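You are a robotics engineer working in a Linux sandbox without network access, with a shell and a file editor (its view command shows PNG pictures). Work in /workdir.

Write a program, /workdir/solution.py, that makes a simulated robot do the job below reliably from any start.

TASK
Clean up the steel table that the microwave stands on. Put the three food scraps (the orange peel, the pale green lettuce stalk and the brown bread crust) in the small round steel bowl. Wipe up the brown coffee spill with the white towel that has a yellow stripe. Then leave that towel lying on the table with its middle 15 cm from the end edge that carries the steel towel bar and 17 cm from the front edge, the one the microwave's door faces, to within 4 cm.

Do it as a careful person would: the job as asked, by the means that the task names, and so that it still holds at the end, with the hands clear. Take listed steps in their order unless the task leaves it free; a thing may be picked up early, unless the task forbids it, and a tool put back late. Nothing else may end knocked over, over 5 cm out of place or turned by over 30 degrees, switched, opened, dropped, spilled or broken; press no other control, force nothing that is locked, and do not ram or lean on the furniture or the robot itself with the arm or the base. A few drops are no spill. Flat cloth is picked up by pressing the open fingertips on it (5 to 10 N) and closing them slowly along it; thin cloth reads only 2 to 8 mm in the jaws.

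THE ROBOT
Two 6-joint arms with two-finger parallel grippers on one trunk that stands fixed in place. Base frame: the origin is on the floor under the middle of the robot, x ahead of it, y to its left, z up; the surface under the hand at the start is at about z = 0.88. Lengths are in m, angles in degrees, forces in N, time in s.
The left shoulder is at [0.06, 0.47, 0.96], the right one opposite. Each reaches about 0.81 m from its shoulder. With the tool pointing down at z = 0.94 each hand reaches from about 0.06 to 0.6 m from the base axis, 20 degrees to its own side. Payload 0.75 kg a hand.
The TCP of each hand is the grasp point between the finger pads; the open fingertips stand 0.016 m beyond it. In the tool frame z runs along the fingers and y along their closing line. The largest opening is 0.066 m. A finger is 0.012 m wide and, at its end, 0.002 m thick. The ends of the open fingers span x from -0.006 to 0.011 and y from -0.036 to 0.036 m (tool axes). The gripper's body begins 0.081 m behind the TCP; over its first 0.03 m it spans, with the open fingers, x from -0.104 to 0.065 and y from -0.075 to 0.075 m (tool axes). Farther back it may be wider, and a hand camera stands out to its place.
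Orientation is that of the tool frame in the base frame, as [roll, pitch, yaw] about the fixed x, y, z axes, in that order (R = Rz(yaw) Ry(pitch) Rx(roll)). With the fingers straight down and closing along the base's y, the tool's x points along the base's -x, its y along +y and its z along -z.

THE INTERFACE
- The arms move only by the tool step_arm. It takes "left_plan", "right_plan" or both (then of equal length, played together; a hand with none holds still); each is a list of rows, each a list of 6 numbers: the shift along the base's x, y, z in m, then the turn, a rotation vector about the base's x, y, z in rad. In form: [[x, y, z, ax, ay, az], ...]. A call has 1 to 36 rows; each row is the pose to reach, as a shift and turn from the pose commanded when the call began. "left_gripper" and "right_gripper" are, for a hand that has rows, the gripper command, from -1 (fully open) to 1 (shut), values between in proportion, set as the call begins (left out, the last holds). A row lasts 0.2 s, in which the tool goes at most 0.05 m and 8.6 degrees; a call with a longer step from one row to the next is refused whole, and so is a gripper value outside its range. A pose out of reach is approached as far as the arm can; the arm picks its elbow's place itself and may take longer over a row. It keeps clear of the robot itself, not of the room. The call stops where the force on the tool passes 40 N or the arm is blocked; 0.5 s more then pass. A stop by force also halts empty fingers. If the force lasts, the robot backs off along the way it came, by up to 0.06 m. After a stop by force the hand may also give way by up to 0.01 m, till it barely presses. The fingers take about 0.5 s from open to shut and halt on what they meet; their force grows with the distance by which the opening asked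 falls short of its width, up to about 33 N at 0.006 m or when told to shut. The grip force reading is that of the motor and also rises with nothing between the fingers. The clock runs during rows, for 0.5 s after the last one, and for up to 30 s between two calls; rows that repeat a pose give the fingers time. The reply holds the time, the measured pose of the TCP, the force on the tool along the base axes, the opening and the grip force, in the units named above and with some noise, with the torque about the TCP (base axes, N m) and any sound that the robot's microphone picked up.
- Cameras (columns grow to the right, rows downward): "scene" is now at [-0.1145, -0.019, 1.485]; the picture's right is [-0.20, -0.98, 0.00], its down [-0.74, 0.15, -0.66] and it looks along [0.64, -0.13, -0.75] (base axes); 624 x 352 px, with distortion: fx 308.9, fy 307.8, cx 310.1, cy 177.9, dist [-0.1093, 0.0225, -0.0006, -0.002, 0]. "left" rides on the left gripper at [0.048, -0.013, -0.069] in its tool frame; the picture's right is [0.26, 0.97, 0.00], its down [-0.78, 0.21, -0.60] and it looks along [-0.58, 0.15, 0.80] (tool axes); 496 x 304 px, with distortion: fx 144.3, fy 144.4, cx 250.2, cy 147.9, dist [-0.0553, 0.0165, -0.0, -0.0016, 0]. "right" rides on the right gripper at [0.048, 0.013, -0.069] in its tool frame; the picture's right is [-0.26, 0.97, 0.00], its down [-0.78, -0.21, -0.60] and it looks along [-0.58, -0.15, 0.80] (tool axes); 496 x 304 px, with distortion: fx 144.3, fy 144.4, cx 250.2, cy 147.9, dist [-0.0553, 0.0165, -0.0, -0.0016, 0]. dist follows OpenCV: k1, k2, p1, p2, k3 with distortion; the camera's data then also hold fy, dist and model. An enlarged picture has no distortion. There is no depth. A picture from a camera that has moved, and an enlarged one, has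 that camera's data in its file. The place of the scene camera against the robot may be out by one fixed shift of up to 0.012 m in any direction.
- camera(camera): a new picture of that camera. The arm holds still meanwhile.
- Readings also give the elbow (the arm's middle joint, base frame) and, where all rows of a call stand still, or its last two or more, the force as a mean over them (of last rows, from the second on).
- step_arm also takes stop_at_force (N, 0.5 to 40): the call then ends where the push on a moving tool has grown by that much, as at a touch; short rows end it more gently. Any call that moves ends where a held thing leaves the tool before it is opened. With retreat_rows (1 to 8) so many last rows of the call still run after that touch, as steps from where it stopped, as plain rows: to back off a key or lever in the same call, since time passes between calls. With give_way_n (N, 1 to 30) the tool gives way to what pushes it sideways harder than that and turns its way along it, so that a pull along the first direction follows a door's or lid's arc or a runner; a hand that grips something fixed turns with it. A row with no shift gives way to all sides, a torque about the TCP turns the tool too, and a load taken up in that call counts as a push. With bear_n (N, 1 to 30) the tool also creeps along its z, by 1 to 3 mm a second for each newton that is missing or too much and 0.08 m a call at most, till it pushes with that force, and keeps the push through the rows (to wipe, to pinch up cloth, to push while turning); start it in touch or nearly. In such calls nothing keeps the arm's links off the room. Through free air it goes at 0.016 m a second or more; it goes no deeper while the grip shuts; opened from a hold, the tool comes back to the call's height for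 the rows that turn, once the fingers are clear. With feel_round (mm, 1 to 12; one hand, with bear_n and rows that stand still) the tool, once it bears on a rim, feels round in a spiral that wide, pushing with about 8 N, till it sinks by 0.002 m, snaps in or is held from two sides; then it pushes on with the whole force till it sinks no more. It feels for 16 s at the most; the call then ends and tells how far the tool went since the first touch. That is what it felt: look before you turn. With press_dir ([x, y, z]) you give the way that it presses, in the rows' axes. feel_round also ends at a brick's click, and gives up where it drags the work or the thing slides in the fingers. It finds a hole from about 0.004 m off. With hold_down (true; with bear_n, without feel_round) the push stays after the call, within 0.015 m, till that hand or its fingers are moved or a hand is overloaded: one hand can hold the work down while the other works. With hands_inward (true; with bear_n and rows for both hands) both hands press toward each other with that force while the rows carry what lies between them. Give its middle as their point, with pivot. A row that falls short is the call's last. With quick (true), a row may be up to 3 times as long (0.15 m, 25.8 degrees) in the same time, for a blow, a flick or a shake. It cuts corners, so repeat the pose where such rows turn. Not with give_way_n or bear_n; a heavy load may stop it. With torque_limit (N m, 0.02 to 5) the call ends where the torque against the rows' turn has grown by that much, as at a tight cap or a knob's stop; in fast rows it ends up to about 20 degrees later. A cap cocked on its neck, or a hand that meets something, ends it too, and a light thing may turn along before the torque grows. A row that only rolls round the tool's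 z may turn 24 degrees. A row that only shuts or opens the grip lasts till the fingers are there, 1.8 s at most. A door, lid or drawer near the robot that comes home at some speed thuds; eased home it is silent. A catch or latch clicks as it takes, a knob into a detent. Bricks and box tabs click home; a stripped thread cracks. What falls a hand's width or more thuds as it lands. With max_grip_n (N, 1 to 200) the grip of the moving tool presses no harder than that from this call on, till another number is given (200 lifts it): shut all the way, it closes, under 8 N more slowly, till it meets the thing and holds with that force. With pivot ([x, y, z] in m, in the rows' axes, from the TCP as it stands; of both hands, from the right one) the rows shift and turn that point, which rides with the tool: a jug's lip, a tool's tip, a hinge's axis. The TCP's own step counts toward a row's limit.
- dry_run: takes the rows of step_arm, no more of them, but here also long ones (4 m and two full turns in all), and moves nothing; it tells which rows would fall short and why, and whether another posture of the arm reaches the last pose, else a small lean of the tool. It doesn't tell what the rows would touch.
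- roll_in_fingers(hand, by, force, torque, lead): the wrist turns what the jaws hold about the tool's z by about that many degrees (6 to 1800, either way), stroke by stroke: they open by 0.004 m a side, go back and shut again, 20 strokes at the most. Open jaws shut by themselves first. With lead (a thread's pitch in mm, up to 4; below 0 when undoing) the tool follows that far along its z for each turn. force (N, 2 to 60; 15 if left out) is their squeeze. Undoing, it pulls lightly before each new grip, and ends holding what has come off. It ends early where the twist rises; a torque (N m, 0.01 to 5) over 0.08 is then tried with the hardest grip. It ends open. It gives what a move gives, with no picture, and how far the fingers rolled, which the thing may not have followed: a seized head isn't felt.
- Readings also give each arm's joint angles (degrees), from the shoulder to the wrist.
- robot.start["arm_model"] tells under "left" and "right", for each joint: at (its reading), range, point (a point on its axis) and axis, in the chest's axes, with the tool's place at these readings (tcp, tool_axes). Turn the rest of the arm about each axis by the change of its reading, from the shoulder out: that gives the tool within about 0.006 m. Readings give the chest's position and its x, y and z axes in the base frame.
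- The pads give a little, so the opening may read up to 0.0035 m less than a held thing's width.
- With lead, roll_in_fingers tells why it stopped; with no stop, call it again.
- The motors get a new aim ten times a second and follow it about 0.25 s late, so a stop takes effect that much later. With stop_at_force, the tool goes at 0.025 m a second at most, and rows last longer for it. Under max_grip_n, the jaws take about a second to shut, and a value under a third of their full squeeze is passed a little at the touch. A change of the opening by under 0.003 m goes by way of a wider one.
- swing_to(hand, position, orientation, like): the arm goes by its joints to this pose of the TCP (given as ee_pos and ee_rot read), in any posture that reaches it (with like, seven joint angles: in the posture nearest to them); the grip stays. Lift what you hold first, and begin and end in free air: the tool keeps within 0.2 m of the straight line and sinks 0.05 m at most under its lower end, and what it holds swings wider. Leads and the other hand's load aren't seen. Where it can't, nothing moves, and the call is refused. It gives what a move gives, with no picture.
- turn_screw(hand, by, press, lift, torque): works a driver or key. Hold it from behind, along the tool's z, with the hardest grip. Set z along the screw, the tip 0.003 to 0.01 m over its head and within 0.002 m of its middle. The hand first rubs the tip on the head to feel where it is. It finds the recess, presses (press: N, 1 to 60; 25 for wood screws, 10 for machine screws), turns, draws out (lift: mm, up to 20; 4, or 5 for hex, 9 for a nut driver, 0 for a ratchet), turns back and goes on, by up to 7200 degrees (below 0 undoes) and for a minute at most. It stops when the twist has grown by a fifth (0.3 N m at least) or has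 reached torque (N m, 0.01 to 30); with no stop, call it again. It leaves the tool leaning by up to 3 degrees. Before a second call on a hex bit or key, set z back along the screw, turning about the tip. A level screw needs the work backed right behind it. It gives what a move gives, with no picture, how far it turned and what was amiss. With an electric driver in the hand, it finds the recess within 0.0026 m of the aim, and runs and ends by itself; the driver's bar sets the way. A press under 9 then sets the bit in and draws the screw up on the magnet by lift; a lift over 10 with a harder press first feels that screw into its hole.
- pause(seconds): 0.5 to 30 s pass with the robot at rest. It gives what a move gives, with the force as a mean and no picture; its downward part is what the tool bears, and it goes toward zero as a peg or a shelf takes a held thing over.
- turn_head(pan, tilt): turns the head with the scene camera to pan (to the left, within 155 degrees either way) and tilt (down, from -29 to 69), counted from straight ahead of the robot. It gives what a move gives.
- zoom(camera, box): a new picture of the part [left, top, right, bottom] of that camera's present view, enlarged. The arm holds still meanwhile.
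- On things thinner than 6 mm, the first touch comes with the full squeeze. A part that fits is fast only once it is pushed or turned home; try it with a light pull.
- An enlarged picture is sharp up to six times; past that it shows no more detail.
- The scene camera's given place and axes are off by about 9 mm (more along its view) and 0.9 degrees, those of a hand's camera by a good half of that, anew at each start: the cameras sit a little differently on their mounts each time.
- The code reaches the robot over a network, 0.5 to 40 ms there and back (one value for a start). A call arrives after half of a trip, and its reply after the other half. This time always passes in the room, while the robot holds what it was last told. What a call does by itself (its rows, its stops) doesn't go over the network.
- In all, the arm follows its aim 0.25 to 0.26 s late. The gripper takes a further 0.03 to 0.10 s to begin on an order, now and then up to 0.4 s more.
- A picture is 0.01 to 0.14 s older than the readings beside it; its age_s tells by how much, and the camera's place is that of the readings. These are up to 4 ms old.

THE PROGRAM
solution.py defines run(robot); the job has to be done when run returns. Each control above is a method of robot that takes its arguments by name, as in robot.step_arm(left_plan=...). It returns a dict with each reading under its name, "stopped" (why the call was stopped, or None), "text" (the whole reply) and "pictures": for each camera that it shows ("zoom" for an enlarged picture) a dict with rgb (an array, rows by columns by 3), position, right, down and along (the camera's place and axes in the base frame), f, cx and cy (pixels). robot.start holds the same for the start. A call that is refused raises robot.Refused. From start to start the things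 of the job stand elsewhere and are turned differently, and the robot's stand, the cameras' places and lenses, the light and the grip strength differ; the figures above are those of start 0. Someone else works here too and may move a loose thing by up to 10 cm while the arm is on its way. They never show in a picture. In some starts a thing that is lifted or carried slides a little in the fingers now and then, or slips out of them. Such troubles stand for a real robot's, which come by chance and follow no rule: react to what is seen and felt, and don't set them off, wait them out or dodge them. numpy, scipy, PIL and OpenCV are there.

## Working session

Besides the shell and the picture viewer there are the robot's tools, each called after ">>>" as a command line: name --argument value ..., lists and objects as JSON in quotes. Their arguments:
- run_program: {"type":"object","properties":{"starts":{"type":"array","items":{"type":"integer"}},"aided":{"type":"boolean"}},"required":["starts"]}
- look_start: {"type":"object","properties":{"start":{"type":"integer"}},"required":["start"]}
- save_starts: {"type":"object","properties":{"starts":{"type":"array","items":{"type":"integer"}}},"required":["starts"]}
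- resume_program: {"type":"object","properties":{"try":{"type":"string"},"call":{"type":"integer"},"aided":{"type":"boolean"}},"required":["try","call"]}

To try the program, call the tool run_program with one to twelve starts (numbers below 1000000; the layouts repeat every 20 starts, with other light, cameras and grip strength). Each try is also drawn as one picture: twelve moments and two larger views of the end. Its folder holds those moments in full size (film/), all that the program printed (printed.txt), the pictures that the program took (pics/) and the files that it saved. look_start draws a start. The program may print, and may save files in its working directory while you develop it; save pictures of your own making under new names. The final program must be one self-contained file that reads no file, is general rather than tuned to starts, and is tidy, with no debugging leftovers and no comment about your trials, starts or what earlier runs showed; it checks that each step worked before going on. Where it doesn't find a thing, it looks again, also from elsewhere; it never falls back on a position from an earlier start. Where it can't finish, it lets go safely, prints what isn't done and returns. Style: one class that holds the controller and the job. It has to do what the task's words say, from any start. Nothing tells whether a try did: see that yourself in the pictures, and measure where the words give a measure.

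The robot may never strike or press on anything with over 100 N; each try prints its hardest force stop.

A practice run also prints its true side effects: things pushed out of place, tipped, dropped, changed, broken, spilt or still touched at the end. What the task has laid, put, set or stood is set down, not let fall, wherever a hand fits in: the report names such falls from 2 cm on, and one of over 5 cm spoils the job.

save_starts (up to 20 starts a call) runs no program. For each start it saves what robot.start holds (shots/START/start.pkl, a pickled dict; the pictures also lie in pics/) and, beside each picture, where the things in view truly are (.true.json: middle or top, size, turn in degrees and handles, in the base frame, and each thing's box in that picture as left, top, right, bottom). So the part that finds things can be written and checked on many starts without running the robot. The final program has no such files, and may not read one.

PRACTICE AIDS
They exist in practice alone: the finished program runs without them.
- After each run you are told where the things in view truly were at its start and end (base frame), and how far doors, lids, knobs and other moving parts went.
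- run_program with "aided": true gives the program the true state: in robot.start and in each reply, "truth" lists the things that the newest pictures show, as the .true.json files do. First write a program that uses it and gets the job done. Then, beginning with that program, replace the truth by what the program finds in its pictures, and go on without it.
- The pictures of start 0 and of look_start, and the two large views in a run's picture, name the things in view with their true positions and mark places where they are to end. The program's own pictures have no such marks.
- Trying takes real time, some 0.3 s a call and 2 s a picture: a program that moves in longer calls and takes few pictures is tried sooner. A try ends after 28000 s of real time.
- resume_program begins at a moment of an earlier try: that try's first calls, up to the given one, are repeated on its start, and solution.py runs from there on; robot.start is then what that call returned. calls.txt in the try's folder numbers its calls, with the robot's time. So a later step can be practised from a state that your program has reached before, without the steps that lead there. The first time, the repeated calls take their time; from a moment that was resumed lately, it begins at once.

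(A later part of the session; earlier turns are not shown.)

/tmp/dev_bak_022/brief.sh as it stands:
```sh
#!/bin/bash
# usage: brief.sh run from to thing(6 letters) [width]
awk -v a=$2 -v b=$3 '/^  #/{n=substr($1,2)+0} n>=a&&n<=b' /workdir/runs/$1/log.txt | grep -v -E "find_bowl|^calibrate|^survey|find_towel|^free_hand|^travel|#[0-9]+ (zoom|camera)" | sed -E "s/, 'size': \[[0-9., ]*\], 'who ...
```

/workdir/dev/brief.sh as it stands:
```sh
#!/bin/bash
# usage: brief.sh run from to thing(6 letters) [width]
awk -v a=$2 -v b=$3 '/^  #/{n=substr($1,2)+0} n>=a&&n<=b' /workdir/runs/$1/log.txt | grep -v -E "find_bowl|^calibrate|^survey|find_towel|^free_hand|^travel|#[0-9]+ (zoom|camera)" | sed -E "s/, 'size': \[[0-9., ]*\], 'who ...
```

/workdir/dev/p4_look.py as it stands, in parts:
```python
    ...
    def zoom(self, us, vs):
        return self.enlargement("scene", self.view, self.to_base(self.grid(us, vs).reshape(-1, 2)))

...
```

>>> run_program --starts '[138,158,178,1,3,6,7,12]' --aided true

```text
start 138: the program ran to its end; ended at 564 s after 332 calls; force stops 0; side effects: none; picture: runs/023_start138/film.png
truly, at the start (base frame, m): orange peel middle [0.322, -0.192, 0.887], turned 24.0 degrees; soup bowl middle [0.4, 0.09, 0.906], turned 85.0 degrees; lettuce stalk middle [0.406, -0.179, 0.888], turned -43.0 degrees; bread crust middle [0.539, 0.063, 0.889], turned 55.0 degrees; yellow-striped bar towel middle [0.348, -0.297, 0.884], its own corners [[0.26, -0.223, 0.881], [0.259, -0.23, 0.883], [0.265, -0.23, 0.884], [0.271, -0.226, 0.885]], 26% lying open; hot sauce bottle lid middle [0.5, 0.53, 1.083], turned -90.0 degrees; oil bottle lid middle [0.43, 0.63, 1.083], turned -90.0 degrees; hot sauce bottle middle [0.5, 0.53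, 0.984], turned -90.0 degrees; oil bottle middle [0.43, 0.63, 0.984], turned -90.0 degrees; microwave door middle [0.588, 0.206, 1.031], turned to 0.0 degrees (shut 0.0, open 100.0); microwave time dial middle [0.563, -0.038, 1.037], turned to 0.0 degrees (shut 0.0, open 330.0); microwave start button middle [0.572, -0.06, 0.929], slid to -0.0 (shut 0.0, open 0.002); dip cup middle [0.37, 0.8, 0.898], turned -90.0 degrees; microwave stop button middle [0.572, -0.016, 0.929], slid to -0.0 (shut 0.0, open 0.002)
truly, at the end (base frame, m): orange peel middle [0.363, 0.07, 0.898], turned 98.0 degrees; soup bowl middle [0.384, 0.073, 0.906], turned 95.0 degrees; lettuce stalk middle [0.393, 0.075, 0.895], turned 98.0 degrees; bread crust middle [0.384, 0.067, 0.914], turned -15.0 degrees; yellow-striped bar towel middle [0.43, -0.249, 0.887], its own corners [[0.338, -0.171, 0.881], [0.34, -0.184, 0.883], [0.352, -0.198, 0.885], [0.392, -0.202, 0.886]], 26% lying open; oil bottle lid middle [0.43, 0.63, 1.083], turned -90.0 degrees; oil bottle middle [0.43, 0.63, 0.984], turned -90.0 degrees; dip cup middle [0.37, 0.8, 0.898], turned -90.0 degrees; hot sauce bottle lid middle [0.5, 0.53, 1.083], turned -90.0 degrees; hot sauce bottle middle [0.5, 0.53, 0.984], turned -90.0 degrees
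truly, parts that move: microwave door turns from 0 (shut) to 100 (open) degrees: 0 at the start, 0 to 0 on the way, 0 at the end; microwave time dial turns from 0 (shut) to 330 (open) degrees: 0 at the start, 0 to 0 on the way, 0 at the end; microwave start button slides from 0 (shut) to 2 (open) mm: -0 at the start, -0 to -0 on the way, -0 at the end; microwave stop button slides from 0 (shut) to 2 (open) mm: -0 at the start, -0 to -0 on the way, -0 at the end; microwave turntable turns from 0 (shut) to 90 (open) degrees: 0 at the start, 0 to 0 on the way, 0 at the end
Looking again, because the fingers touched something above the table.
Looking again, because the scrap found no room in the bowl.
Done: putting the scraps in the bowl.
Done: leaving the bowl in its place.
Done: wiping up the spill.
Done: laying the towel in its place.
real 941 sim 564.0 calls 332

start 158: the program ran to its end; ended at 406 s after 235 calls; force stops 0; side effects: none; picture: runs/023_start158/film.png
truly, at the start (base frame, m): orange peel middle [0.322, -0.192, 0.887], turned 24.0 degrees; soup bowl middle [0.4, 0.09, 0.906], turned 85.0 degrees; lettuce stalk middle [0.406, -0.179, 0.888], turned -43.0 degrees; bread crust middle [0.539, 0.063, 0.889], turned 55.0 degrees; yellow-striped bar towel middle [0.348, -0.297, 0.884], its own corners [[0.26, -0.223, 0.881], [0.259, -0.23, 0.883], [0.265, -0.23, 0.884], [0.27, -0.226, 0.885]], 26% lying open; hot sauce bottle lid middle [0.5, 0.53, 1.083], turned -90.0 degrees; oil bottle lid middle [0.43, 0.63, 1.083], turned -90.0 degrees; hot sauce bottle middle [0.5, 0.53, 0.984], turned -90.0 degrees; oil bottle middle [0.43, 0.63, 0.984], turned -90.0 degrees; microwave door middle [0.588, 0.206, 1.031], turned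 to 0.0 degrees (shut 0.0, open 100.0); microwave time dial middle [0.563, -0.039, 1.037], turned to 0.0 degrees (shut 0.0, open 330.0); microwave start button middle [0.572, -0.061, 0.929], slid to -0.0 (shut 0.0, open 0.002); dip cup middle [0.37, 0.8, 0.898], turned -90.0 degrees; microwave stop button middle [0.572, -0.017, 0.929], slid to -0.0 (shut 0.0, open 0.002)
truly, at the end (base frame, m): orange peel middle [0.375, 0.095, 0.899], turned 45.0 degrees; soup bowl middle [0.393, 0.077, 0.906], turned 95.0 degrees; lettuce stalk middle [0.401, 0.071, 0.897], turned 54.0 degrees; bread crust middle [0.386, 0.099, 0.916], turned 49.0 degrees; yellow-striped bar towel middle [0.405, -0.258, 0.885], its own corners [[0.325, -0.18, 0.881], [0.325, -0.184, 0.882], [0.33, -0.184, 0.884], [0.322, -0.201, 0.886]], 27% lying open; microwave table top [0.618, 0.01, 0.88], turned -90.0 degrees; oil bottle lid middle [0.43, 0.63, 1.083], turned -90.0 degrees; oil bottle middle [0.43, 0.63, 0.984], turned -90.0 degrees; dip cup middle [0.37, 0.8, 0.898], turned -90.0 degrees; hot sauce bottle lid middle [0.5, 0.53, 1.083], turned -90.0 degrees; dip cup middle [0.37, 0.9, 0.898], turned -90.0 degrees; hot sauce bottle middle [0.5, 0.53, 0.984], turned -90.0 degrees
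truly, parts that move: microwave door turns from 0 (shut) to 100 (open) degrees: 0 at the start, 0 to 0 on the way, 0 at the end; microwave time dial turns from 0 (shut) to 330 (open) degrees: 0 at the start, 0 to 0 on the way, 0 at the end; microwave start button slides from 0 (shut) to 2 (open) mm: -0 at the start, -0 to -0 on the way, -0 at the end; microwave stop button slides from 0 (shut) to 2 (open) mm: -0 at the start, -0 to -0 on the way, -0 at the end; microwave turntable turns from 0 (shut) to 90 (open) degrees: 0 at the start, 0 to 0 on the way, 0 at the end
Done: putting the scraps in the bowl.
Done: leaving the bowl in its place.
Done: wiping up the spill.
Done: laying the towel in its place.
real 718 sim 406.2 calls 235

start 178: the program ran to its end; ended at 443 s after 247 calls; force stops 0; side effects: none; picture: runs/023_start178/film.png
truly, at the start (base frame, m): orange peel middle [0.322, -0.192, 0.887], turned 24.0 degrees; soup bowl middle [0.4, 0.09, 0.906], turned 85.0 degrees; lettuce stalk middle [0.406, -0.179, 0.888], turned -43.0 degrees; bread crust middle [0.539, 0.063, 0.889], turned 55.0 degrees; yellow-striped bar towel middle [0.348, -0.297, 0.884], its own corners [[0.26, -0.223, 0.881], [0.259, -0.23, 0.883], [0.265, -0.23, 0.884], [0.271, -0.226, 0.885]], 26% lying open; microwave time dial middle [0.563, -0.038, 1.037], turned to 0.0 degrees (shut 0.0, open 330.0); microwave stop button middle [0.572, -0.016, 0.929], slid to -0.0 (shut 0.0, open 0.002); microwave door middle [0.588, 0.206, 1.031], turned to 0.0 degrees (shut 0.0, open 100.0); microwave start button middle [0.572, -0.06, 0.929], slid to -0.0 (shut 0.0, open 0.002)
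truly, at the end (base frame, m): orange peel middle [0.37, 0.105, 0.9], turned 58.0 degrees; soup bowl middle [0.392, 0.088, 0.906], turned 95.0 degrees; lettuce stalk middle [0.403, 0.088, 0.897], turned 75.0 degrees; bread crust middle [0.388, 0.066, 0.912], turned 26.0 degrees; yellow-striped bar towel middle [0.392, -0.258, 0.884], its own corners [[0.306, -0.184, 0.881], [0.306, -0.19, 0.883], [0.314, -0.188, 0.884], [0.316, -0.186, 0.885]], 26% lying open; oil bottle lid middle [0.43, 0.63, 1.083], turned -90.0 degrees; oil bottle middle [0.43, 0.63, 0.984], turned -90.0 degrees; hot sauce bottle lid middle [0.5, 0.53, 1.083], turned -90.0 degrees; hot sauce bottle middle [0.5, 0.53, 0.984], turned -90.0 degrees
truly, parts that move: microwave time dial turns from 0 (shut) to 330 (open) degrees: 0 at the start, 0 to 0 on the way, 0 at the end; microwave stop button slides from 0 (shut) to 2 (open) mm: -0 at the start, -0 to -0 on the way, -0 at the end; microwave door turns from 0 (shut) to 100 (open) degrees: 0 at the start, 0 to 0 on the way, 0 at the end; microwave start button slides from 0 (shut) to 2 (open) mm: -0 at the start, -0 to -0 on the way, -0 at the end; microwave turntable turns from 0 (shut) to 90 (open) degrees: 0 at the start, 0 to 0 on the way, 0 at the end
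Looking again, because a scrap is no longer where it was.
Done: putting the scraps in the bowl.
Done: leaving the bowl in its place.
Done: wiping up the spill.
Done: laying the towel in its place.
real 759 sim 442.6 calls 247

start 1: the program ran to its end; ended at 592 s after 330 calls; force stops 1, the hardest at 40 N; side effects: cook towel is still touched; picture: runs/023_start1/film.png
truly, at the start (base frame, m): orange peel middle [0.31, -0.163, 0.887], turned -118.0 degrees; soup bowl middle [0.454, 0.02, 0.906], turned -65.0 degrees; lettuce stalk middle [0.316, -0.281, 0.888], turned -100.0 degrees; bread crust middle [0.47, -0.127, 0.889], turned -97.0 degrees; yellow-striped bar towel middle [0.348, -0.397, 0.884], its own corners [[0.26, -0.323, 0.881], [0.259, -0.33, 0.883], [0.265, -0.33, 0.884], [0.271, -0.326, 0.885]], 26% lying open; oil bottle lid middle [0.43, 0.53, 1.083], turned -90.0 degrees; hot sauce bottle lid middle [0.5, 0.43, 1.083], turned -90.0 degrees; oil bottle middle [0.43, 0.53, 0.984], turned -90.0 degrees; hot sauce bottle middle [0.5, 0.43, 0.984], turned -90.0 degrees; dip cup middle [0.37, 0.7, 0.898], turned -90.0 degrees; microwave time dial middle [0.563, -0.138, 1.037], turned to 0.0 degrees (shut 0.0, open 330.0); dip cup middle [0.37, 0.8, 0.898], turned -90.0 degrees
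truly, at the end (base frame, m): orange peel middle [0.448, -0.003, 0.912], turned -129.0 degrees; soup bowl middle [0.448, 0.009, 0.906], turned -73.0 degrees; lettuce stalk middle [0.428, 0.023, 0.9], turned -128.0 degrees; bread crust middle [0.456, 0.004, 0.896], turned -38.0 degrees; yellow-striped bar towel middle [0.119, -0.706, 0.993], its own corners [[0.141, -0.749, 0.845], [0.081, -0.661, 0.806], [0.175, -0.704, 0.96], [0.178, -0.724, 1.058]], 14% lying open; oil bottle lid middle [0.43, 0.53, 1.083], turned -90.0 degrees; dip cup middle [0.37, 0.7, 0.898], turned -90.0 degrees; oil bottle middle [0.43, 0.53, 0.984], turned -90.0 degrees
truly, parts that move: microwave time dial turns from 0 (shut) to 330 (open) degrees: 0 at the start, 0 to 0 on the way, 0 at the end; microwave start button slides from 0 (shut) to 2 (open) mm: -0 at the start, -0 to -0 on the way, -0 at the end; microwave stop button slides from 0 (shut) to 2 (open) mm: -0 at the start, -0 to -0 on the way, -0 at the end; microwave door turns from 0 (shut) to 100 (open) degrees: 0 at the start, 0 to 0 on the way, 0 at the end; microwave turntable turns from 0 (shut) to 90 (open) degrees: 0 at the start, 0 to 0 on the way, 0 at the end
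Looking again, because the fingers closed on nothing.
Done: putting the scraps in the bowl.
Done: leaving the bowl in its place.
Done: wiping up the spill.
Looking again, because the towel is no longer where it was.
Looking again, because the towel is no longer where it was.
Looking again, because the towel is no longer where it was.
Looking again, because the towel is no longer where it was.
Looking again, because the towel is no longer where it was.
Not done: laying the towel in its place, because the towel is not in its place.
real 1168 sim 591.6 calls 330

start 3: the program ran to its end; ended at 356 s after 205 calls; force stops 0; side effects: none; picture: runs/023_start3/film.png
truly, at the start (base frame, m): orange peel middle [0.439, -0.126, 0.887], turned -43.0 degrees; soup bowl middle [0.573, -0.065, 0.906], turned 69.0 degrees; lettuce stalk middle [0.534, -0.252, 0.888], turned -2.0 degrees; bread crust middle [0.692, -0.272, 0.889], turned 61.0 degrees; yellow-striped bar towel middle [0.39, -0.314, 0.884], its own corners [[0.38, -0.2, 0.881], [0.374, -0.204, 0.883], [0.379, -0.208, 0.884], [0.385, -0.21, 0.885]], 26% lying open; microwave time dial middle [0.724, -0.284, 1.037], turned to 0.0 degrees (shut 0.0, open 330.0); microwave start button middle [0.715, -0.305, 0.929], slid to -0.0 (shut 0.0, open 0.002)
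truly, at the end (base frame, m): orange peel middle [0.568, -0.077, 0.894], turned 45.0 degrees; soup bowl middle [0.57, -0.071, 0.906], turned 75.0 degrees; lettuce stalk middle [0.553, -0.046, 0.903], turned 34.0 degrees; bread crust middle [0.595, -0.078, 0.91], turned 143.0 degrees; yellow-striped bar towel middle [0.45, -0.32, 0.884], its own corners [[0.448, -0.206, 0.881], [0.441, -0.21, 0.883], [0.445, -0.214, 0.884], [0.452, -0.216, 0.885]], 27% lying open
truly, parts that move: microwave time dial turns from 0 (shut) to 330 (open) degrees: 0 at the start, 0 to 0 on the way, 0 at the end; microwave start button slides from 0 (shut) to 2 (open) mm: -0 at the start, -0 to -0 on the way, -0 at the end; microwave stop button slides from 0 (shut) to 2 (open) mm: -0 at the start, -0 to -0 on the way, -0 at the end; microwave door turns from 0 (shut) to 100 (open) degrees: 0 at the start, 0 to 0 on the way, 0 at the end; microwave turntable turns from 0 (shut) to 90 (open) degrees: 0 at the start, 0 to 0 on the way, 0 at the end
Looking again, because the fingers closed on nothing.
Done: putting the scraps in the bowl.
Done: leaving the bowl in its place.
Done: wiping up the spill.
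Done: laying the towel in its place.
real 650 sim 356.1 calls 205

start 6: the program ran to its end; ended at 376 s after 218 calls; force stops 0; side effects: none; picture: runs/023_start6/film.png
truly, at the start (base frame, m): orange peel middle [0.267, -0.054, 0.887], turned -14.0 degrees; soup bowl middle [0.396, 0.18, 0.906], turned 167.0 degrees; lettuce stalk middle [0.427, -0.058, 0.888], turned 31.0 degrees; bread crust middle [0.503, 0.041, 0.889], turned 132.0 degrees; yellow-striped bar towel middle [0.348, -0.297, 0.884], its own corners [[0.26, -0.223, 0.881], [0.259, -0.23, 0.883], [0.265, -0.23, 0.884], [0.271, -0.226, 0.885]], 26% lying open; oil bottle lid middle [0.43, 0.63, 1.083], turned -90.0 degrees; hot sauce bottle lid middle [0.5, 0.53, 1.083], turned -90.0 degrees; oil bottle middle [0.43, 0.63, 0.984], turned -90.0 degrees; hot sauce bottle middle [0.5, 0.53, 0.984], turned -90.0 degrees; microwave time dial middle [0.563, -0.038, 1.037], turned to 0.0 degrees (shut 0.0, open 330.0); microwave start button middle [0.572, -0.06, 0.929], slid to -0.0 (shut 0.0, open 0.002); microwave door middle [0.588, 0.206, 1.031], turned to 0.0 degrees (shut 0.0, open 100.0); microwave stop button middle [0.572, -0.016, 0.929], slid to -0.0 (shut 0.0, open 0.002); dip cup middle [0.37, 0.8, 0.898], turned -90.0 degrees
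truly, at the end (base frame, m): orange peel middle [0.402, 0.175, 0.894], turned -36.0 degrees; soup bowl middle [0.398, 0.178, 0.906], turned 169.0 degrees; lettuce stalk middle [0.393, 0.2, 0.909], turned 106.0 degrees; bread crust middle [0.421, 0.164, 0.918], turned 172.0 degrees; yellow-striped bar towel middle [0.396, -0.261, 0.884], its own corners [[0.31, -0.183, 0.881], [0.309, -0.19, 0.882], [0.315, -0.189, 0.884], [0.32, -0.201, 0.886]], 28% lying open; oil bottle lid middle [0.43, 0.63, 1.083], turned -90.0 degrees; oil bottle middle [0.43, 0.63, 0.984], turned -90.0 degrees; dip cup middle [0.37, 0.8, 0.898], turned -90.0 degrees; dip cup middle [0.37, 0.9, 0.898], turned -90.0 degrees; hot sauce bottle lid middle [0.5, 0.53, 1.083], turned -90.0 degrees; hot sauce bottle middle [0.5, 0.53, 0.984], turned -90.0 degrees
truly, parts that move: microwave time dial turns from 0 (shut) to 330 (open) degrees: 0 at the start, 0 to 0 on the way, 0 at the end; microwave start button slides from 0 (shut) to 2 (open) mm: -0 at the start, -0 to -0 on the way, -0 at the end; microwave door turns from 0 (shut) to 100 (open) degrees: 0 at the start, 0 to 0 on the way, 0 at the end; microwave stop button slides from 0 (shut) to 2 (open) mm: -0 at the start, -0 to -0 on the way, -0 at the end; microwave turntable turns from 0 (shut) to 90 (open) degrees: 0 at the start, 0 to 0 on the way, 0 at the end
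Looking again, because the fingers closed on nothing.
Done: putting the scraps in the bowl.
Done: leaving the bowl in its place.
Done: wiping up the spill.
Done: laying the towel in its place.
real 659 sim 375.5 calls 218

start 7: the program ran to its end; ended at 554 s after 332 calls; force stops 0; side effects: none; picture: runs/023_start7/film.png
truly, at the start (base frame, m): orange peel middle [0.565, -0.046, 0.887], turned 60.0 degrees; soup bowl middle [0.6, 0.093, 0.906], turned 132.0 degrees; lettuce stalk middle [0.505, -0.126, 0.888], turned -152.0 degrees; bread crust middle [0.552, -0.185, 0.889], turned -103.0 degrees; yellow-striped bar towel middle [0.39, -0.173, 0.884], its own corners [[0.38, -0.058, 0.881], [0.374, -0.063, 0.883], [0.379, -0.067, 0.884], [0.385, -0.068, 0.885]], 26% lying open; microwave table top [0.798, -0.147, 0.88], turned -135.0 degrees; microwave time dial middle [0.724, -0.142, 1.037], turned to 0.0 degrees (shut 0.0, open 330.0); microwave start button middle [0.715, -0.164, 0.929], slid to -0.0 (shut 0.0, open 0.002)
truly, at the end (base frame, m): orange peel middle [0.587, 0.081, 0.899], turned 49.0 degrees; soup bowl middle [0.6, 0.093, 0.906], turned 131.0 degrees; lettuce stalk middle [0.614, 0.105, 0.902], turned -48.0 degrees; bread crust middle [0.627, 0.081, 0.922], turned 59.0 degrees; yellow-striped bar towel middle [0.444, -0.178, 0.886], its own corners [[0.441, -0.064, 0.881], [0.434, -0.068, 0.882], [0.453, -0.084, 0.883], [0.438, -0.082, 0.884]], 25% lying open; microwave table top [0.798, -0.147, 0.88], turned -135.0 degrees
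truly, parts that move: microwave time dial turns from 0 (shut) to 330 (open) degrees: 0 at the start, 0 to 0 on the way, 0 at the end; microwave start button slides from 0 (shut) to 2 (open) mm: -0 at the start, -0 to -0 on the way, -0 at the end; microwave stop button slides from 0 (shut) to 2 (open) mm: -0 at the start, -0 to -0 on the way, -0 at the end; microwave door turns from 0 (shut) to 100 (open) degrees: 0 at the start, 0 to 0 on the way, 0 at the end
Looking again, because the fingers closed on nothing.
Looking again, because the bowl is out of reach.
Done: putting the scraps in the bowl.
Done: leaving the bowl in its place.
Done: wiping up the spill.
Done: laying the towel in its place.
real 888 sim 553.5 calls 332

start 12: the program ran to its end; ended at 309 s after 189 calls; force stops 0; side effects: none; picture: runs/023_start12/film.png
truly, at the start (base frame, m): orange peel middle [0.319, -0.197, 0.887], turned -8.0 degrees; soup bowl middle [0.467, 0.045, 0.906], turned 169.0 degrees; lettuce stalk middle [0.402, -0.209, 0.888], turned -24.0 degrees; bread crust middle [0.56, -0.131, 0.889], turned 134.0 degrees; yellow-striped bar towel middle [0.398, -0.347, 0.884], its own corners [[0.31, -0.273, 0.881], [0.309, -0.28, 0.883], [0.315, -0.28, 0.884], [0.32, -0.276, 0.885]], 26% lying open; oil bottle lid middle [0.48, 0.58, 1.083], turned -90.0 degrees; hot sauce bottle lid middle [0.55, 0.48, 1.083], turned -90.0 degrees; oil bottle middle [0.48, 0.58, 0.984], turned -90.0 degrees; hot sauce bottle middle [0.55, 0.48, 0.984], turned -90.0 degrees; dip cup middle [0.42, 0.75, 0.898], turned -90.0 degrees; microwave time dial middle [0.613, -0.089, 1.037], turned to 0.0 degrees (shut 0.0, open 330.0); microwave start button middle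 [0.622, -0.111, 0.929], slid to -0.0 (shut 0.0, open 0.002); microwave door middle [0.638, 0.156, 1.031], turned to 0.0 degrees (shut 0.0, open 100.0); microwave stop button middle [0.622, -0.067, 0.929], slid to -0.0 (shut 0.0, open 0.002); dip cup middle [0.42, 0.85, 0.898], turned -90.0 degrees
truly, at the end (base frame, m): orange peel middle [0.498, 0.013, 0.91], turned 56.0 degrees; soup bowl middle [0.479, 0.029, 0.906], turned 169.0 degrees; lettuce stalk middle [0.459, 0.036, 0.913], turned 28.0 degrees; bread crust middle [0.481, 0.037, 0.896], turned 135.0 degrees; yellow-striped bar towel middle [0.451, -0.303, 0.885], its own corners [[0.382, -0.212, 0.881], [0.379, -0.217, 0.882], [0.383, -0.22, 0.884], [0.398, -0.222, 0.886]], 26% lying open; oil bottle lid middle [0.48, 0.58, 1.083], turned -90.0 degrees; dip cup middle [0.42, 0.75, 0.898], turned -90.0 degrees; oil bottle middle [0.48, 0.58, 0.984], turned -90.0 degrees
truly, parts that move: microwave time dial turns from 0 (shut) to 330 (open) degrees: 0 at the start, 0 to 0 on the way, 0 at the end; microwave start button slides from 0 (shut) to 2 (open) mm: -0 at the start, -0 to -0 on the way, -0 at the end; microwave door turns from 0 (shut) to 100 (open) degrees: 0 at the start, 0 to 0 on the way, 0 at the end; microwave stop button slides from 0 (shut) to 2 (open) mm: -0 at the start, -0 to -0 on the way, -0 at the end; microwave turntable turns from 0 (shut) to 90 (open) degrees: 0 at the start, 0 to 0 on the way, 0 at the end
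Done: putting the scraps in the bowl.
Done: leaving the bowl in its place.
Done: wiping up the spill.
Done: laying the towel in its place.
real 652 sim 308.5 calls 189
```

```bash
cd /workdir; n=$(grep -n "^plan_pinch" runs/023_start1/log.txt | head -1 | cut -d: -f1); awk -v n=$n 'NR>=n' runs/023_start1/log.txt | grep -m1 -E "^  #" | cut -c1-20; dev/brief.sh 023_start1 165 235 'yellow' 200
```

```text
  #156 t237.2 r n2 d
  #169 t256.8 r n3 d[0. 0. 0.] {'bear_n': 3} [0.3473, -0.397, 0.9064] [179.0, 19.7, 175.7] F [2.1, -0.4, 7.2] w 0.066 0.1   (x5)
sink ['right', [0.344, -0.3975, 0.9034, -2.3832, 16.0]] -> 0.0018 
  #170 t259.3 r n10 d[0. 0. 0.] {'bear_n': 8, 'right_gripper': -1.0} [0.3503, -0.3961, 0.9035] [178.5, 20.6, 175.4] F [-1.1, -2.1, 13.7] w 0.066 0.1  
  #171 t260.8 r n3 d[0. 0. 0.] {'bear_n': 8, 'right_gripper': -0.52} [0.3506, -0.3955, 0.9038] [178.3, 20.7, 175.3] F [-4.1, -0.1, 13.9] w 0.0501 0.1  
  #172 t262.0 r n3 d[0. 0. 0.] {'bear_n': 8, 'right_gripper': 0.0} [0.3511, -0.3961, 0.9039] [178.5, 20.7, 176.2] F [-0.9, 0.9, 1.5] w 0.0327 0.1 STOP stopped in row 1 (right hand): the held thing lef
  #173 t263.4 r n3 d[0. 0. 0.] {'bear_n': 8, 'right_gripper': 0.52} [0.3563, -0.3942, 0.9047] [178.1, 22.0, 176.5] F [1.9, 1.7, -3.1] w 0.0159 0.7 STOP stopped in row 2 (right hand): the force on the 
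  #174 t265.3 r n3 d[0. 0. 0.] {'bear_n': 8, 'right_gripper': 1.0} [0.3612, -0.3925, 0.9047] [177.2, 24.0, 175.7] F [1.9, 1.7, 13.9] w 0.0075 27.1  
  #175 t266.4 r n3 d[0. 0. 0.] {'bear_n': 8, 'right_gripper': 1.0} [0.3612, -0.3925, 0.9046] [177.2, 24.0, 175.7] F [2.4, 0.7, 13.6] w 0.0075 26.9  
pinch_towel ['right', [0.344, -0.3975, 0.9034, -2.3832, 16.0]] 
  #176 t270.1 r n16 d[218.   7.  -0.] {'bear_n': 5} [0.5741, -0.3838, 0.9031] [179.7, 16.9, 177.9] F [-16.2, -2.3, 9.4] w 0.0075 27.6  
  #177 t274.8 r n21 d[ 5. 16.  0.] {'bear_n': 5} [0.5789, -0.3672, 0.9031] [179.9, 16.8, 177.7] F [-17.7, -2.7, 8.8] w 0.0075 27.3  
  #178 t279.5 r n21 d[ -0. -35.  -0.] {'bear_n': 5} [0.5787, -0.4027, 0.9033] [179.7, 16.9, 177.6] F [-18.1, -1.5, 9.8] w 0.0075 26.4  
  #179 t284.3 r n21 d[ 0. 26.  0.] {'bear_n': 5} [0.5786, -0.3763, 0.903] [179.5, 17.4, 177.6] F [-17.5, -1.3, 8.9] w 0.0075 26.8  
  #180 t289.0 r n21 d[  0. -17.  -0.] {'bear_n': 5} [0.5787, -0.3938, 0.9032] [-179.9, 17.0, 177.6] F [-17.0, -1.1, 9.6] w 0.0075 27.0  
  #181 t293.7 r n21 d[ 0. 26.  0.] {'bear_n': 5} [0.5788, -0.3671, 0.9032] [179.3, 17.3, 177.5] F [-17.5, -2.2, 9.6] w 0.0075 27.3  
  #182 t298.4 r n21 d[ -0. -35.  -0.] {'bear_n': 5} [0.579, -0.4033, 0.9032] [179.9, 17.2, 177.8] F [-17.6, -0.3, 9.1] w 0.0075 26.8  
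  #183 t303.1 r n21 d[-0. 18.  0.] {'bear_n': 5} [0.5783, -0.3847, 0.9031] [179.5, 17.0, 177.5] F [-16.7, -2.7, 9.3] w 0.0075 27.0  
  #184 t306.9 r n16 d[-220.    3.   -0.] {'bear_n': 5} [0.3667, -0.3841, 0.9035] [179.6, 17.0, 177.2] F [12.9, 2.0, 12.3] w 0.0075 27.4  
  #185 t309.2 r n5 d[0. 0. 0.] {'right_gripper': -1.0} [0.3667, -0.3841, 0.9042] [179.4, 17.1, 177.1] F [-3.2, -1.9, 1.0] w 0.0657 0.1  
  #186 t310.7 r n5 d[-0. -1. 56.]  [0.3561, -0.3876, 0.944] [-179.0, 14.3, 177.6] F [-0.5, -1.5, -10.0] w 0.066 0.2  
  #187 t311.8 r n3 d[-0. -0. 20.]  [0.3563, -0.3858, 0.9636] [179.5, 13.9, 177.8] F [-1.0, 1.9, -9.2] w 0.066 0.0  
release_towel ['right'] 
  #188 t317.8 r n27 d[-212. -321.  209.]  [0.1515, -0.7093, 1.1797] [179.3, 1.5, 107.4] F [2.5, -5.9, 3.4] w 0.066 0.1  
         yellow [0.362, -0.378, 0.886], None
find_stain ['arr(87, 72)'] 
         yellow [0.362, -0.378, 0.886], None
plan_pinch [[[0.142, 0.168]]] -> ['right', [0.3586, -0.3737, 0.9034, -10.5268, 16.0]] 
switch_to ['right'] -> [0.0, 0.0] 
  #196 t319.6 r n2 d[0. 0. 0.] {'max_grip_n': 200, 'right_gripper': -1.0} [0.1509, -0.7092, 1.1798] [179.3, 1.5, 107.3] F [2.6, -5.5, 3.2] w 0.066 0.1  
  #197 t324.8 r n23 d[ 161.  295. -192.]  [0.3088, -0.4102, 0.9898] [-179.3, 15.8, 167.6] F [11.2, 3.6, 3.8] w 0.066 0.0  
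         yellow [0.362, -0.378, 0.886], None
check_towel ['right'] 
  #200 t326.8 r n6 d[ 54.  37. -44.]  [0.3573, -0.3782, 0.9443] [178.6, 18.5, 167.3] F [-10.5, -5.6, -2.0] w 0.066 0.0  
  #209 t339.2 r n3 d[0. 0. 0.] {'bear_n': 3} [0.3625, -0.3725, 0.9056] [178.1, 19.4, 167.2] F [2.9, 0.9, 7.6] w 0.066 0.1   (x9)
sink ['right', [0.3586, -0.3737, 0.9034, -10.5268, 16.0]] -> 0.001 
  #210 t341.7 r n10 d[0. 0. 0.] {'bear_n': 8, 'right_gripper': -1.0} [0.3646, -0.3717, 0.9036] [177.7, 20.0, 167.2] F [0.4, -0.3, 14.0] w 0.066 0.1  
  #211 t343.2 r n3 d[0. 0. 0.] {'bear_n': 8, 'right_gripper': -0.52} [0.365, -0.3711, 0.9036] [177.6, 20.2, 167.1] F [1.5, 1.2, 16.7] w 0.0501 0.1  
  #212 t345.2 r n3 d[0. 0. 0.] {'bear_n': 8, 'right_gripper': 0.0} [0.3654, -0.3706, 0.9036] [177.4, 20.2, 167.1] F [-1.8, -1.3, 12.6] w 0.0339 1.7  
  #213 t346.7 r n3 d[0. 0. 0.] {'bear_n': 8, 'right_gripper': 0.52} [0.3656, -0.3705, 0.9033] [177.2, 20.4, 167.4] F [4.7, 2.5, 15.7] w 0.0171 7.2  
  #214 t352.6 r n3 d[0. 0. 0.] {'bear_n': 8, 'right_gripper': 1.0} [0.3656, -0.3714, 0.9028] [177.6, 20.3, 167.5] F [-4.0, -1.0, 13.8] w 0.0078 16.4  
  #215 t353.7 r n3 d[0. 0. 0.] {'bear_n': 8, 'right_gripper': 1.0} [0.3657, -0.3714, 0.9028] [177.6, 20.3, 167.5] F [-4.8, -1.4, 14.7] w 0.0075 16.7  
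pinch_towel ['right', [0.3586, -0.3737, 0.9034, -10.5268, 16.0]] 
  #216 t355.0 r n4 d[35. 12. -0.] {'bear_n': 5} [0.3959, -0.3609, 0.9026] [179.5, 17.0, 177.6] F [-14.1, -4.2, 10.9] w 0.0072 15.1  
  #217 t357.8 r n5 d[0. 0. 0.] {'right_gripper': -1.0} [0.3972, -0.3602, 0.9042] [179.4, 17.3, 177.0] F [-0.5, 0.3, 0.7] w 0.0648 0.1  
  #218 t359.3 r n5 d[ 1. -0. 65.]  [0.3945, -0.3611, 0.9475] [-179.6, 15.3, 177.9] F [-0.8, 0.3, -9.2] w 0.066 0.0  
  #219 t360.4 r n3 d[-0. -0. 16.]  [0.3943, -0.3613, 0.9646] [179.8, 15.1, 177.2] F [-1.1, 0.4, -9.1] w 0.066 0.0  
release_towel ['right'] 
  #220 t366.4 r n27 d[-250. -348.  196.]  [0.1518, -0.7112, 1.1709] [-179.8, 1.0, 108.2] F [4.1, -9.3, 8.1] w 0.066 0.0  
         yellow [0.12, -0.706, 1.011], None
         yellow [0.12, -0.707, 1.011], None
         yellow [0.126, -0.703, 1.011], None
switch_to ['left'] -> [-0.0195, -0.011] 
  #225 t374.7 l n36 d[ 140. -708. -121.]  [0.282, -0.0032, 1.0411] [-177.5, 22.2, 119.3] F [-7.5, 14.8, -4.9] w 0.066 0.1  
  #226 t375.6 l n2 d[ 25. -51. -24.]  [0.3069, -0.055, 1.0154] [-177.2, 27.5, 119.6] F [-8.3, 16.5, -4.8] w 0.066 0.1  
         yellow [0.123, -0.704, 1.011], None
switch_to ['left'] -> [0.0, 0.0] 
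  #228 t377.5 l n5 d[69. 45.  4.]  [0.3768, -0.014, 1.0018] [-177.2, 26.5, 127.5] F [5.2, -7.4, -2.2] w 0.066 0.0  
         yellow [0.123, -0.704, 1.012], None
switch_to ['left'] -> [0.0, 0.0] 
  #230 t379.8 l n7 d[ -9. 148.  19.]  [0.371, 0.1324, 1.0281] [-178.9, -1.4, 135.9] F [11.6, -12.5, 1.5] w 0.066 0.0  
         yellow [0.123, -0.704, 1.012], None
switch_to ['left'] -> [0.0, 0.0] 
  #232 t382.4 l n9 d[-189.  205.  -21.]  [0.1839, 0.3375, 1.0256] [179.9, -2.6, 150.4] F [7.6, -5.7, 3.5] w 0.066 0.0  
         yellow [0.123, -0.704, 1.012], None
  #234 t388.9 l n28 d[-38. 356. 149.]  [0.1433, 0.6945, 1.1734] [-177.5, -2.7, -107.0] F [-1.7, -8.9, -10.8] w 0.066 0.1  
switch_to ['right'] -> [0.0195, 0.011] 
  #235 t394.4 r n25 d[ 326.  336. -150.]  [0.4701, -0.3743, 1.0208] [-178.6, 0.7, -169.1] F [-15.7, -4.1, -5.2] w 0.066 0.1  
```

View /workdir/runs/023_start1/film.png

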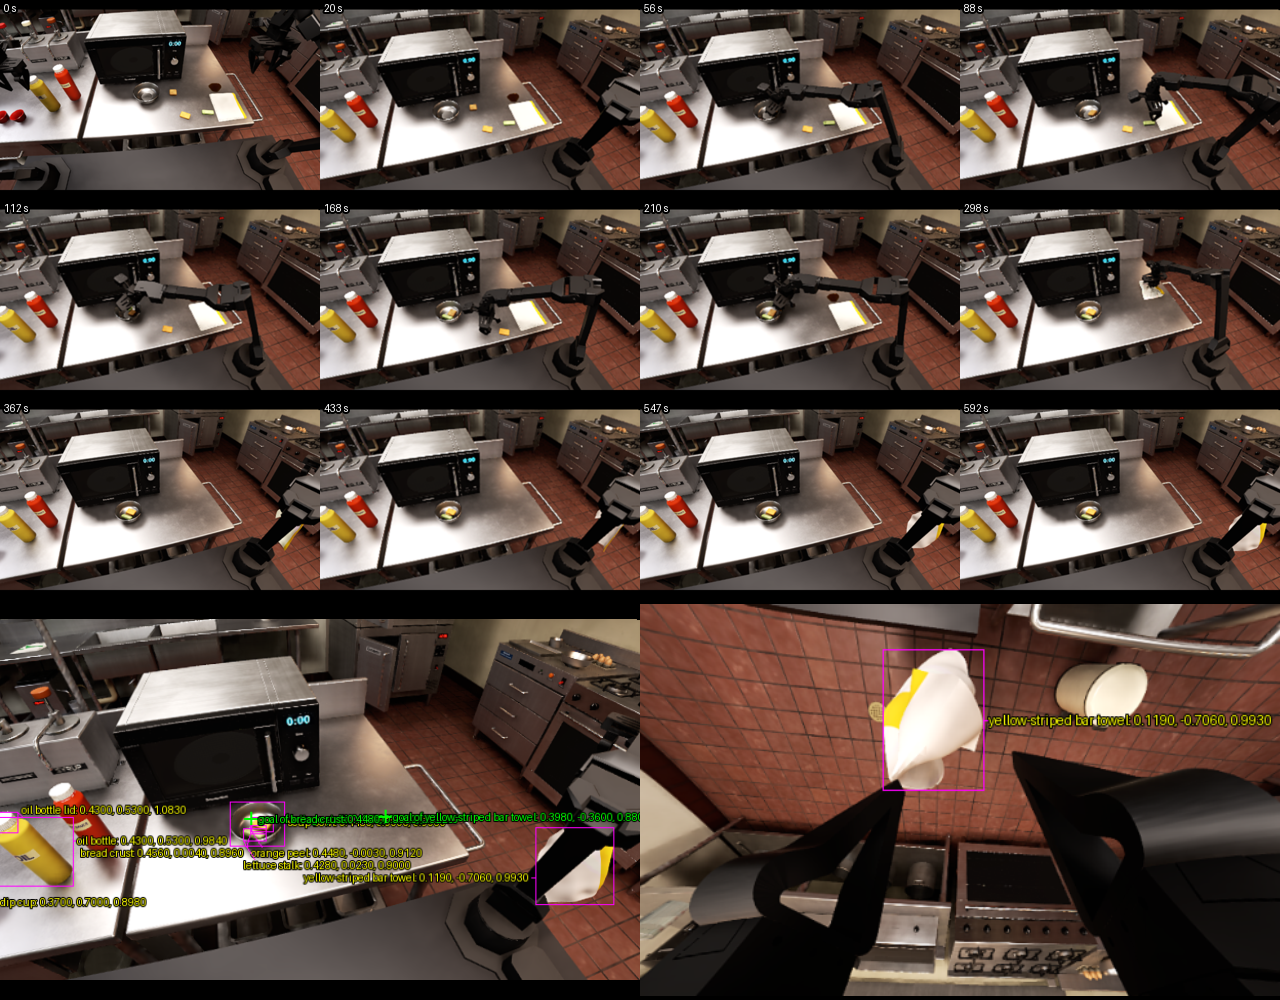

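```bash
cd /workdir; cp solution.py /tmp/sol_023.py; cat > solution.py <<'E'
import numpy as np, cv2, json
def run(robot):
    n=[0]
    def snap(tag):
        for cam,box in (('right',None),('scene',[340,110,560,300])):
            r=robot.camera(camera=cam) if box is None else robot.zoom(camera=cam,box=box)
            p=list(r['pictures'].values())[0]; cv2.imwrite(f'x{n[0]:02d}_{cam}.png',p['rgb'][...,::-1])
        print(n[0],tag,r['right_ee_pos'],r['right_grip_width'],[(t['centre'],t.get('top_z')) for t in r.get('truth',[]) if 'towel' in t['name']]); n[0]+=1
    def mv(d,k=4,**kw):
        r=robot.step_arm(right_plan=[[*(np.array(d)*(i+1)/k),0,0,0] for i in range(k)],**kw); print('  ',d,kw,r['right_ee_pos'],r['right_contact_force'],r['right_grip_width'],r['stopped']); return r
    snap('start')
    mv([0,0,0.05]); snap('high')
    mv([0,0,0],3,right_gripper=1.0); snap('shut')
    mv([0,0,0],3,right_gripper=-1.0); snap('opened')
    mv([0,0,0],3,right_gripper=1.0)
    mv([0,0,-0.085],6)
    for _ in range(2): mv([0,0,0],8,bear_n=8,press_dir=[0,0,-1])
    snap('down')
    mv([0,0,0],4,bear_n=8,press_dir=[0,0,-1],right_gripper=-1.0); snap('spread')
    mv([0,0,0.13],8); snap('up')
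E
```

```text
(no output)
```

>>> resume_program --try "023_start1" --call 219 --aided true

```text
start 1: the program crashed; ended at 360 s after 2 calls; force stops 1, the hardest at 40 N; side effects: cook towel is still touched; picture: runs/024_start1/film.png
truly, at the start (base frame, m): orange peel middle [0.31, -0.163, 0.887], turned -118.0 degrees; soup bowl middle [0.454, 0.02, 0.906], turned -65.0 degrees; lettuce stalk middle [0.316, -0.281, 0.888], turned -100.0 degrees; bread crust middle [0.47, -0.127, 0.889], turned -97.0 degrees; yellow-striped bar towel middle [0.348, -0.397, 0.884], its own corners [[0.26, -0.323, 0.881], [0.259, -0.33, 0.883], [0.265, -0.33, 0.884], [0.271, -0.326, 0.885]], 26% lying open; oil bottle lid middle [0.43, 0.53, 1.083], turned -90.0 degrees; hot sauce bottle lid middle [0.5, 0.43, 1.083], turned -90.0 degrees; oil bottle middle [0.43, 0.53, 0.984], turned -90.0 degrees; hot sauce bottle middle [0.5, 0.43, 0.984], turned -90.0 degrees; dip cup middle [0.37, 0.7, 0.898], turned -90.0 degrees; microwave time dial middle [0.563, -0.138, 1.037], turned to 0.0 degrees (shut 0.0, open 330.0); dip cup middle [0.37, 0.8, 0.898], turned -90.0 degrees
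truly, at the end (base frame, m): orange peel middle [0.448, -0.003, 0.912], turned -129.0 degrees; soup bowl middle [0.448, 0.009, 0.906], turned -73.0 degrees; lettuce stalk middle [0.428, 0.023, 0.9], turned -128.0 degrees; bread crust middle [0.456, 0.004, 0.896], turned -38.0 degrees; yellow-striped bar towel middle [0.394, -0.365, 0.893], its own corners [[0.313, -0.273, 0.881], [0.307, -0.304, 0.882], [0.312, -0.302, 0.883], [0.362, -0.318, 0.886]], 26% lying open; microwave start button middle [0.572, -0.16, 0.929], slid to -0.0 (shut 0.0, open 0.002); microwave time dial middle [0.563, -0.138, 1.037], turned to 0.0 degrees (shut 0.0, open 330.0); microwave stop button middle [0.572, -0.116, 0.929], slid to -0.0 (shut 0.0, open 0.002); oil bottle lid middle [0.43, 0.53, 1.083], turned -90.0 degrees; dip cup middle [0.37, 0.7, 0.898], turned -90.0 degrees; dip cup middle [0.37, 0.8, 0.898], turned -90.0 degrees; oil bottle middle [0.43, 0.53, 0.984], turned -90.0 degrees; dip cup middle [0.37, 0.9, 0.898], turned -90.0 degrees
truly, parts that move: microwave time dial turns from 0 (shut) to 330 (open) degrees: 0 at the start, 0 to 0 on the way, 0 at the end; microwave start button slides from 0 (shut) to 2 (open) mm: -0 at the start, -0 to -0 on the way, -0 at the end; microwave stop button slides from 0 (shut) to 2 (open) mm: -0 at the start, -0 to -0 on the way, -0 at the end; microwave door turns from 0 (shut) to 100 (open) degrees: 0 at the start, 0 to 0 on the way, 0 at the end; microwave turntable turns from 0 (shut) to 90 (open) degrees: 0 at the start, 0 to 0 on the way, 0 at the end
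Traceback (most recent call last):
  File "solution.py", line 11, in run
    snap('start')
    ~~~~^^^^^^^^^
  File "solution.py", line 8, in snap
    print(n[0],tag,r['right_ee_pos'],r['right_grip_width'],[(t['centre'],t.get('top_z')) for t in r.get('truth',[]) if 'towel' in t['name']]); n[0]+=1
                   ~^^^^^^^^^^^^^^^^
KeyError: 'right_ee_pos'
```

```bash
cd /workdir; sed -i "s/print(n\[0\],tag,r\['right_ee_pos'\],r\['right_grip_width'\],/print(n[0],tag,/" solution.py; grep -n "print(n" solution.py
```

```text
8:        print(n[0],tag,[(t['centre'],t.get('top_z')) for t in r.get('truth',[]) if 'towel' in t['name']]); n[0]+=1
```

>>> resume_program --try "023_start1" --call 219 --aided true

```text
start 1: the program ran to its end; ended at 377 s after 23 calls; force stops 0; side effects: none; picture: runs/025_start1/film.png
truly, at the start (base frame, m): orange peel middle [0.31, -0.163, 0.887], turned -118.0 degrees; soup bowl middle [0.454, 0.02, 0.906], turned -65.0 degrees; lettuce stalk middle [0.316, -0.281, 0.888], turned -100.0 degrees; bread crust middle [0.47, -0.127, 0.889], turned -97.0 degrees; yellow-striped bar towel middle [0.348, -0.397, 0.884], its own corners [[0.26, -0.323, 0.881], [0.259, -0.33, 0.883], [0.265, -0.33, 0.884], [0.271, -0.326, 0.885]], 26% lying open; oil bottle lid middle [0.43, 0.53, 1.083], turned -90.0 degrees; hot sauce bottle lid middle [0.5, 0.43, 1.083], turned -90.0 degrees; oil bottle middle [0.43, 0.53, 0.984], turned -90.0 degrees; hot sauce bottle middle [0.5, 0.43, 0.984], turned -90.0 degrees; dip cup middle [0.37, 0.7, 0.898], turned -90.0 degrees; microwave time dial middle [0.563, -0.138, 1.037], turned to 0.0 degrees (shut 0.0, open 330.0); dip cup middle [0.37, 0.8, 0.898], turned -90.0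 degrees
truly, at the end (base frame, m): orange peel middle [0.448, -0.003, 0.912], turned -129.0 degrees; soup bowl middle [0.448, 0.009, 0.906], turned -73.0 degrees; lettuce stalk middle [0.428, 0.023, 0.9], turned -128.0 degrees; bread crust middle [0.456, 0.004, 0.896], turned -38.0 degrees; yellow-striped bar towel middle [0.394, -0.368, 0.886], its own corners [[0.311, -0.274, 0.881], [0.305, -0.304, 0.882], [0.307, -0.299, 0.883], [0.398, -0.316, 0.886]], 27% lying open; microwave start button middle [0.572, -0.16, 0.929], slid to -0.0 (shut 0.0, open 0.002); microwave time dial middle [0.563, -0.138, 1.037], turned to 0.0 degrees (shut 0.0, open 330.0); microwave stop button middle [0.572, -0.116, 0.929], slid to -0.0 (shut 0.0, open 0.002); oil bottle lid middle [0.43, 0.53, 1.083], turned -90.0 degrees; dip cup middle [0.37, 0.7, 0.898], turned -90.0 degrees; oil bottle middle [0.43, 0.53, 0.984], turned -90.0 degrees; dip cup middle [0.37, 0.9, 0.898], turned -90.0 degrees
truly, parts that move: microwave time dial turns from 0 (shut) to 330 (open) degrees: 0 at the start, 0 to 0 on the way, 0 at the end; microwave start button slides from 0 (shut) to 2 (open) mm: -0 at the start, -0 to -0 on the way, -0 at the end; microwave stop button slides from 0 (shut) to 2 (open) mm: -0 at the start, -0 to -0 on the way, -0 at the end
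0 start [([0.394, -0.365, 0.893], 0.955)]
   [0, 0, 0.05] {} [0.3965, -0.3605, 1.0148] [-0.8, 0.6, -8.7] 0.066 None
1 high [([0.39, -0.365, 0.907], 1.0)]
   [0, 0, 0] {'right_gripper': 1.0} [0.3968, -0.3603, 1.0168] [5.4, 2.5, 0.2] 0.0018 None
2 shut [([0.39, -0.357, 0.908], 1.002)]
   [0, 0, 0] {'right_gripper': -1.0} [0.3966, -0.3599, 1.0176] [2.4, 2.6, -4.8] 0.066 None
3 opened [([0.395, -0.367, 0.888], 0.93)]
   [0, 0, 0] {'right_gripper': 1.0} [0.3968, -0.3603, 1.0181] [2.8, 2.1, -5.3] 0.0 None
   [0, 0, -0.085] {} [0.3971, -0.3599, 0.9448] [2.0, 1.9, 6.9] 0.0 None
   [0, 0, 0] {'bear_n': 8, 'press_dir': [0, 0, -1]} [0.3974, -0.3601, 0.9187] [2.1, 1.6, 7.6] 0.0 None
   [0, 0, 0] {'bear_n': 8, 'press_dir': [0, 0, -1]} [0.3997, -0.3599, 0.9026] [0.3, 0.2, 16.7] 0.0 None
4 down [([0.397, -0.366, 0.886], 0.921)]
   [0, 0, 0] {'bear_n': 8, 'press_dir': [0, 0, -1], 'right_gripper': -1.0} [0.4, -0.3584, 0.9031] [4.4, 3.2, 15.1] 0.0645 None
5 spread [([0.396, -0.368, 0.886], 0.922)]
   [0, 0, 0.13] {} [0.3959, -0.3614, 1.0134] [-0.7, 0.8, -8.8] 0.066 None
6 up [([0.394, -0.368, 0.886], 0.922)]
```

```bash
cd /workdir; python3 - <<'E'
import cv2,numpy as np
rows=[]
for cam in ('right','scene'):
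    rows.append(np.hstack([cv2.resize(cv2.imread(f'runs/025_start1/x{n:02d}_{cam}.png'),(400,260)) for n in (0,1,3,6)]))
cv2.imwrite('/tmp/v.png',np.vstack(rows))
E
```

```text
(no output)
```

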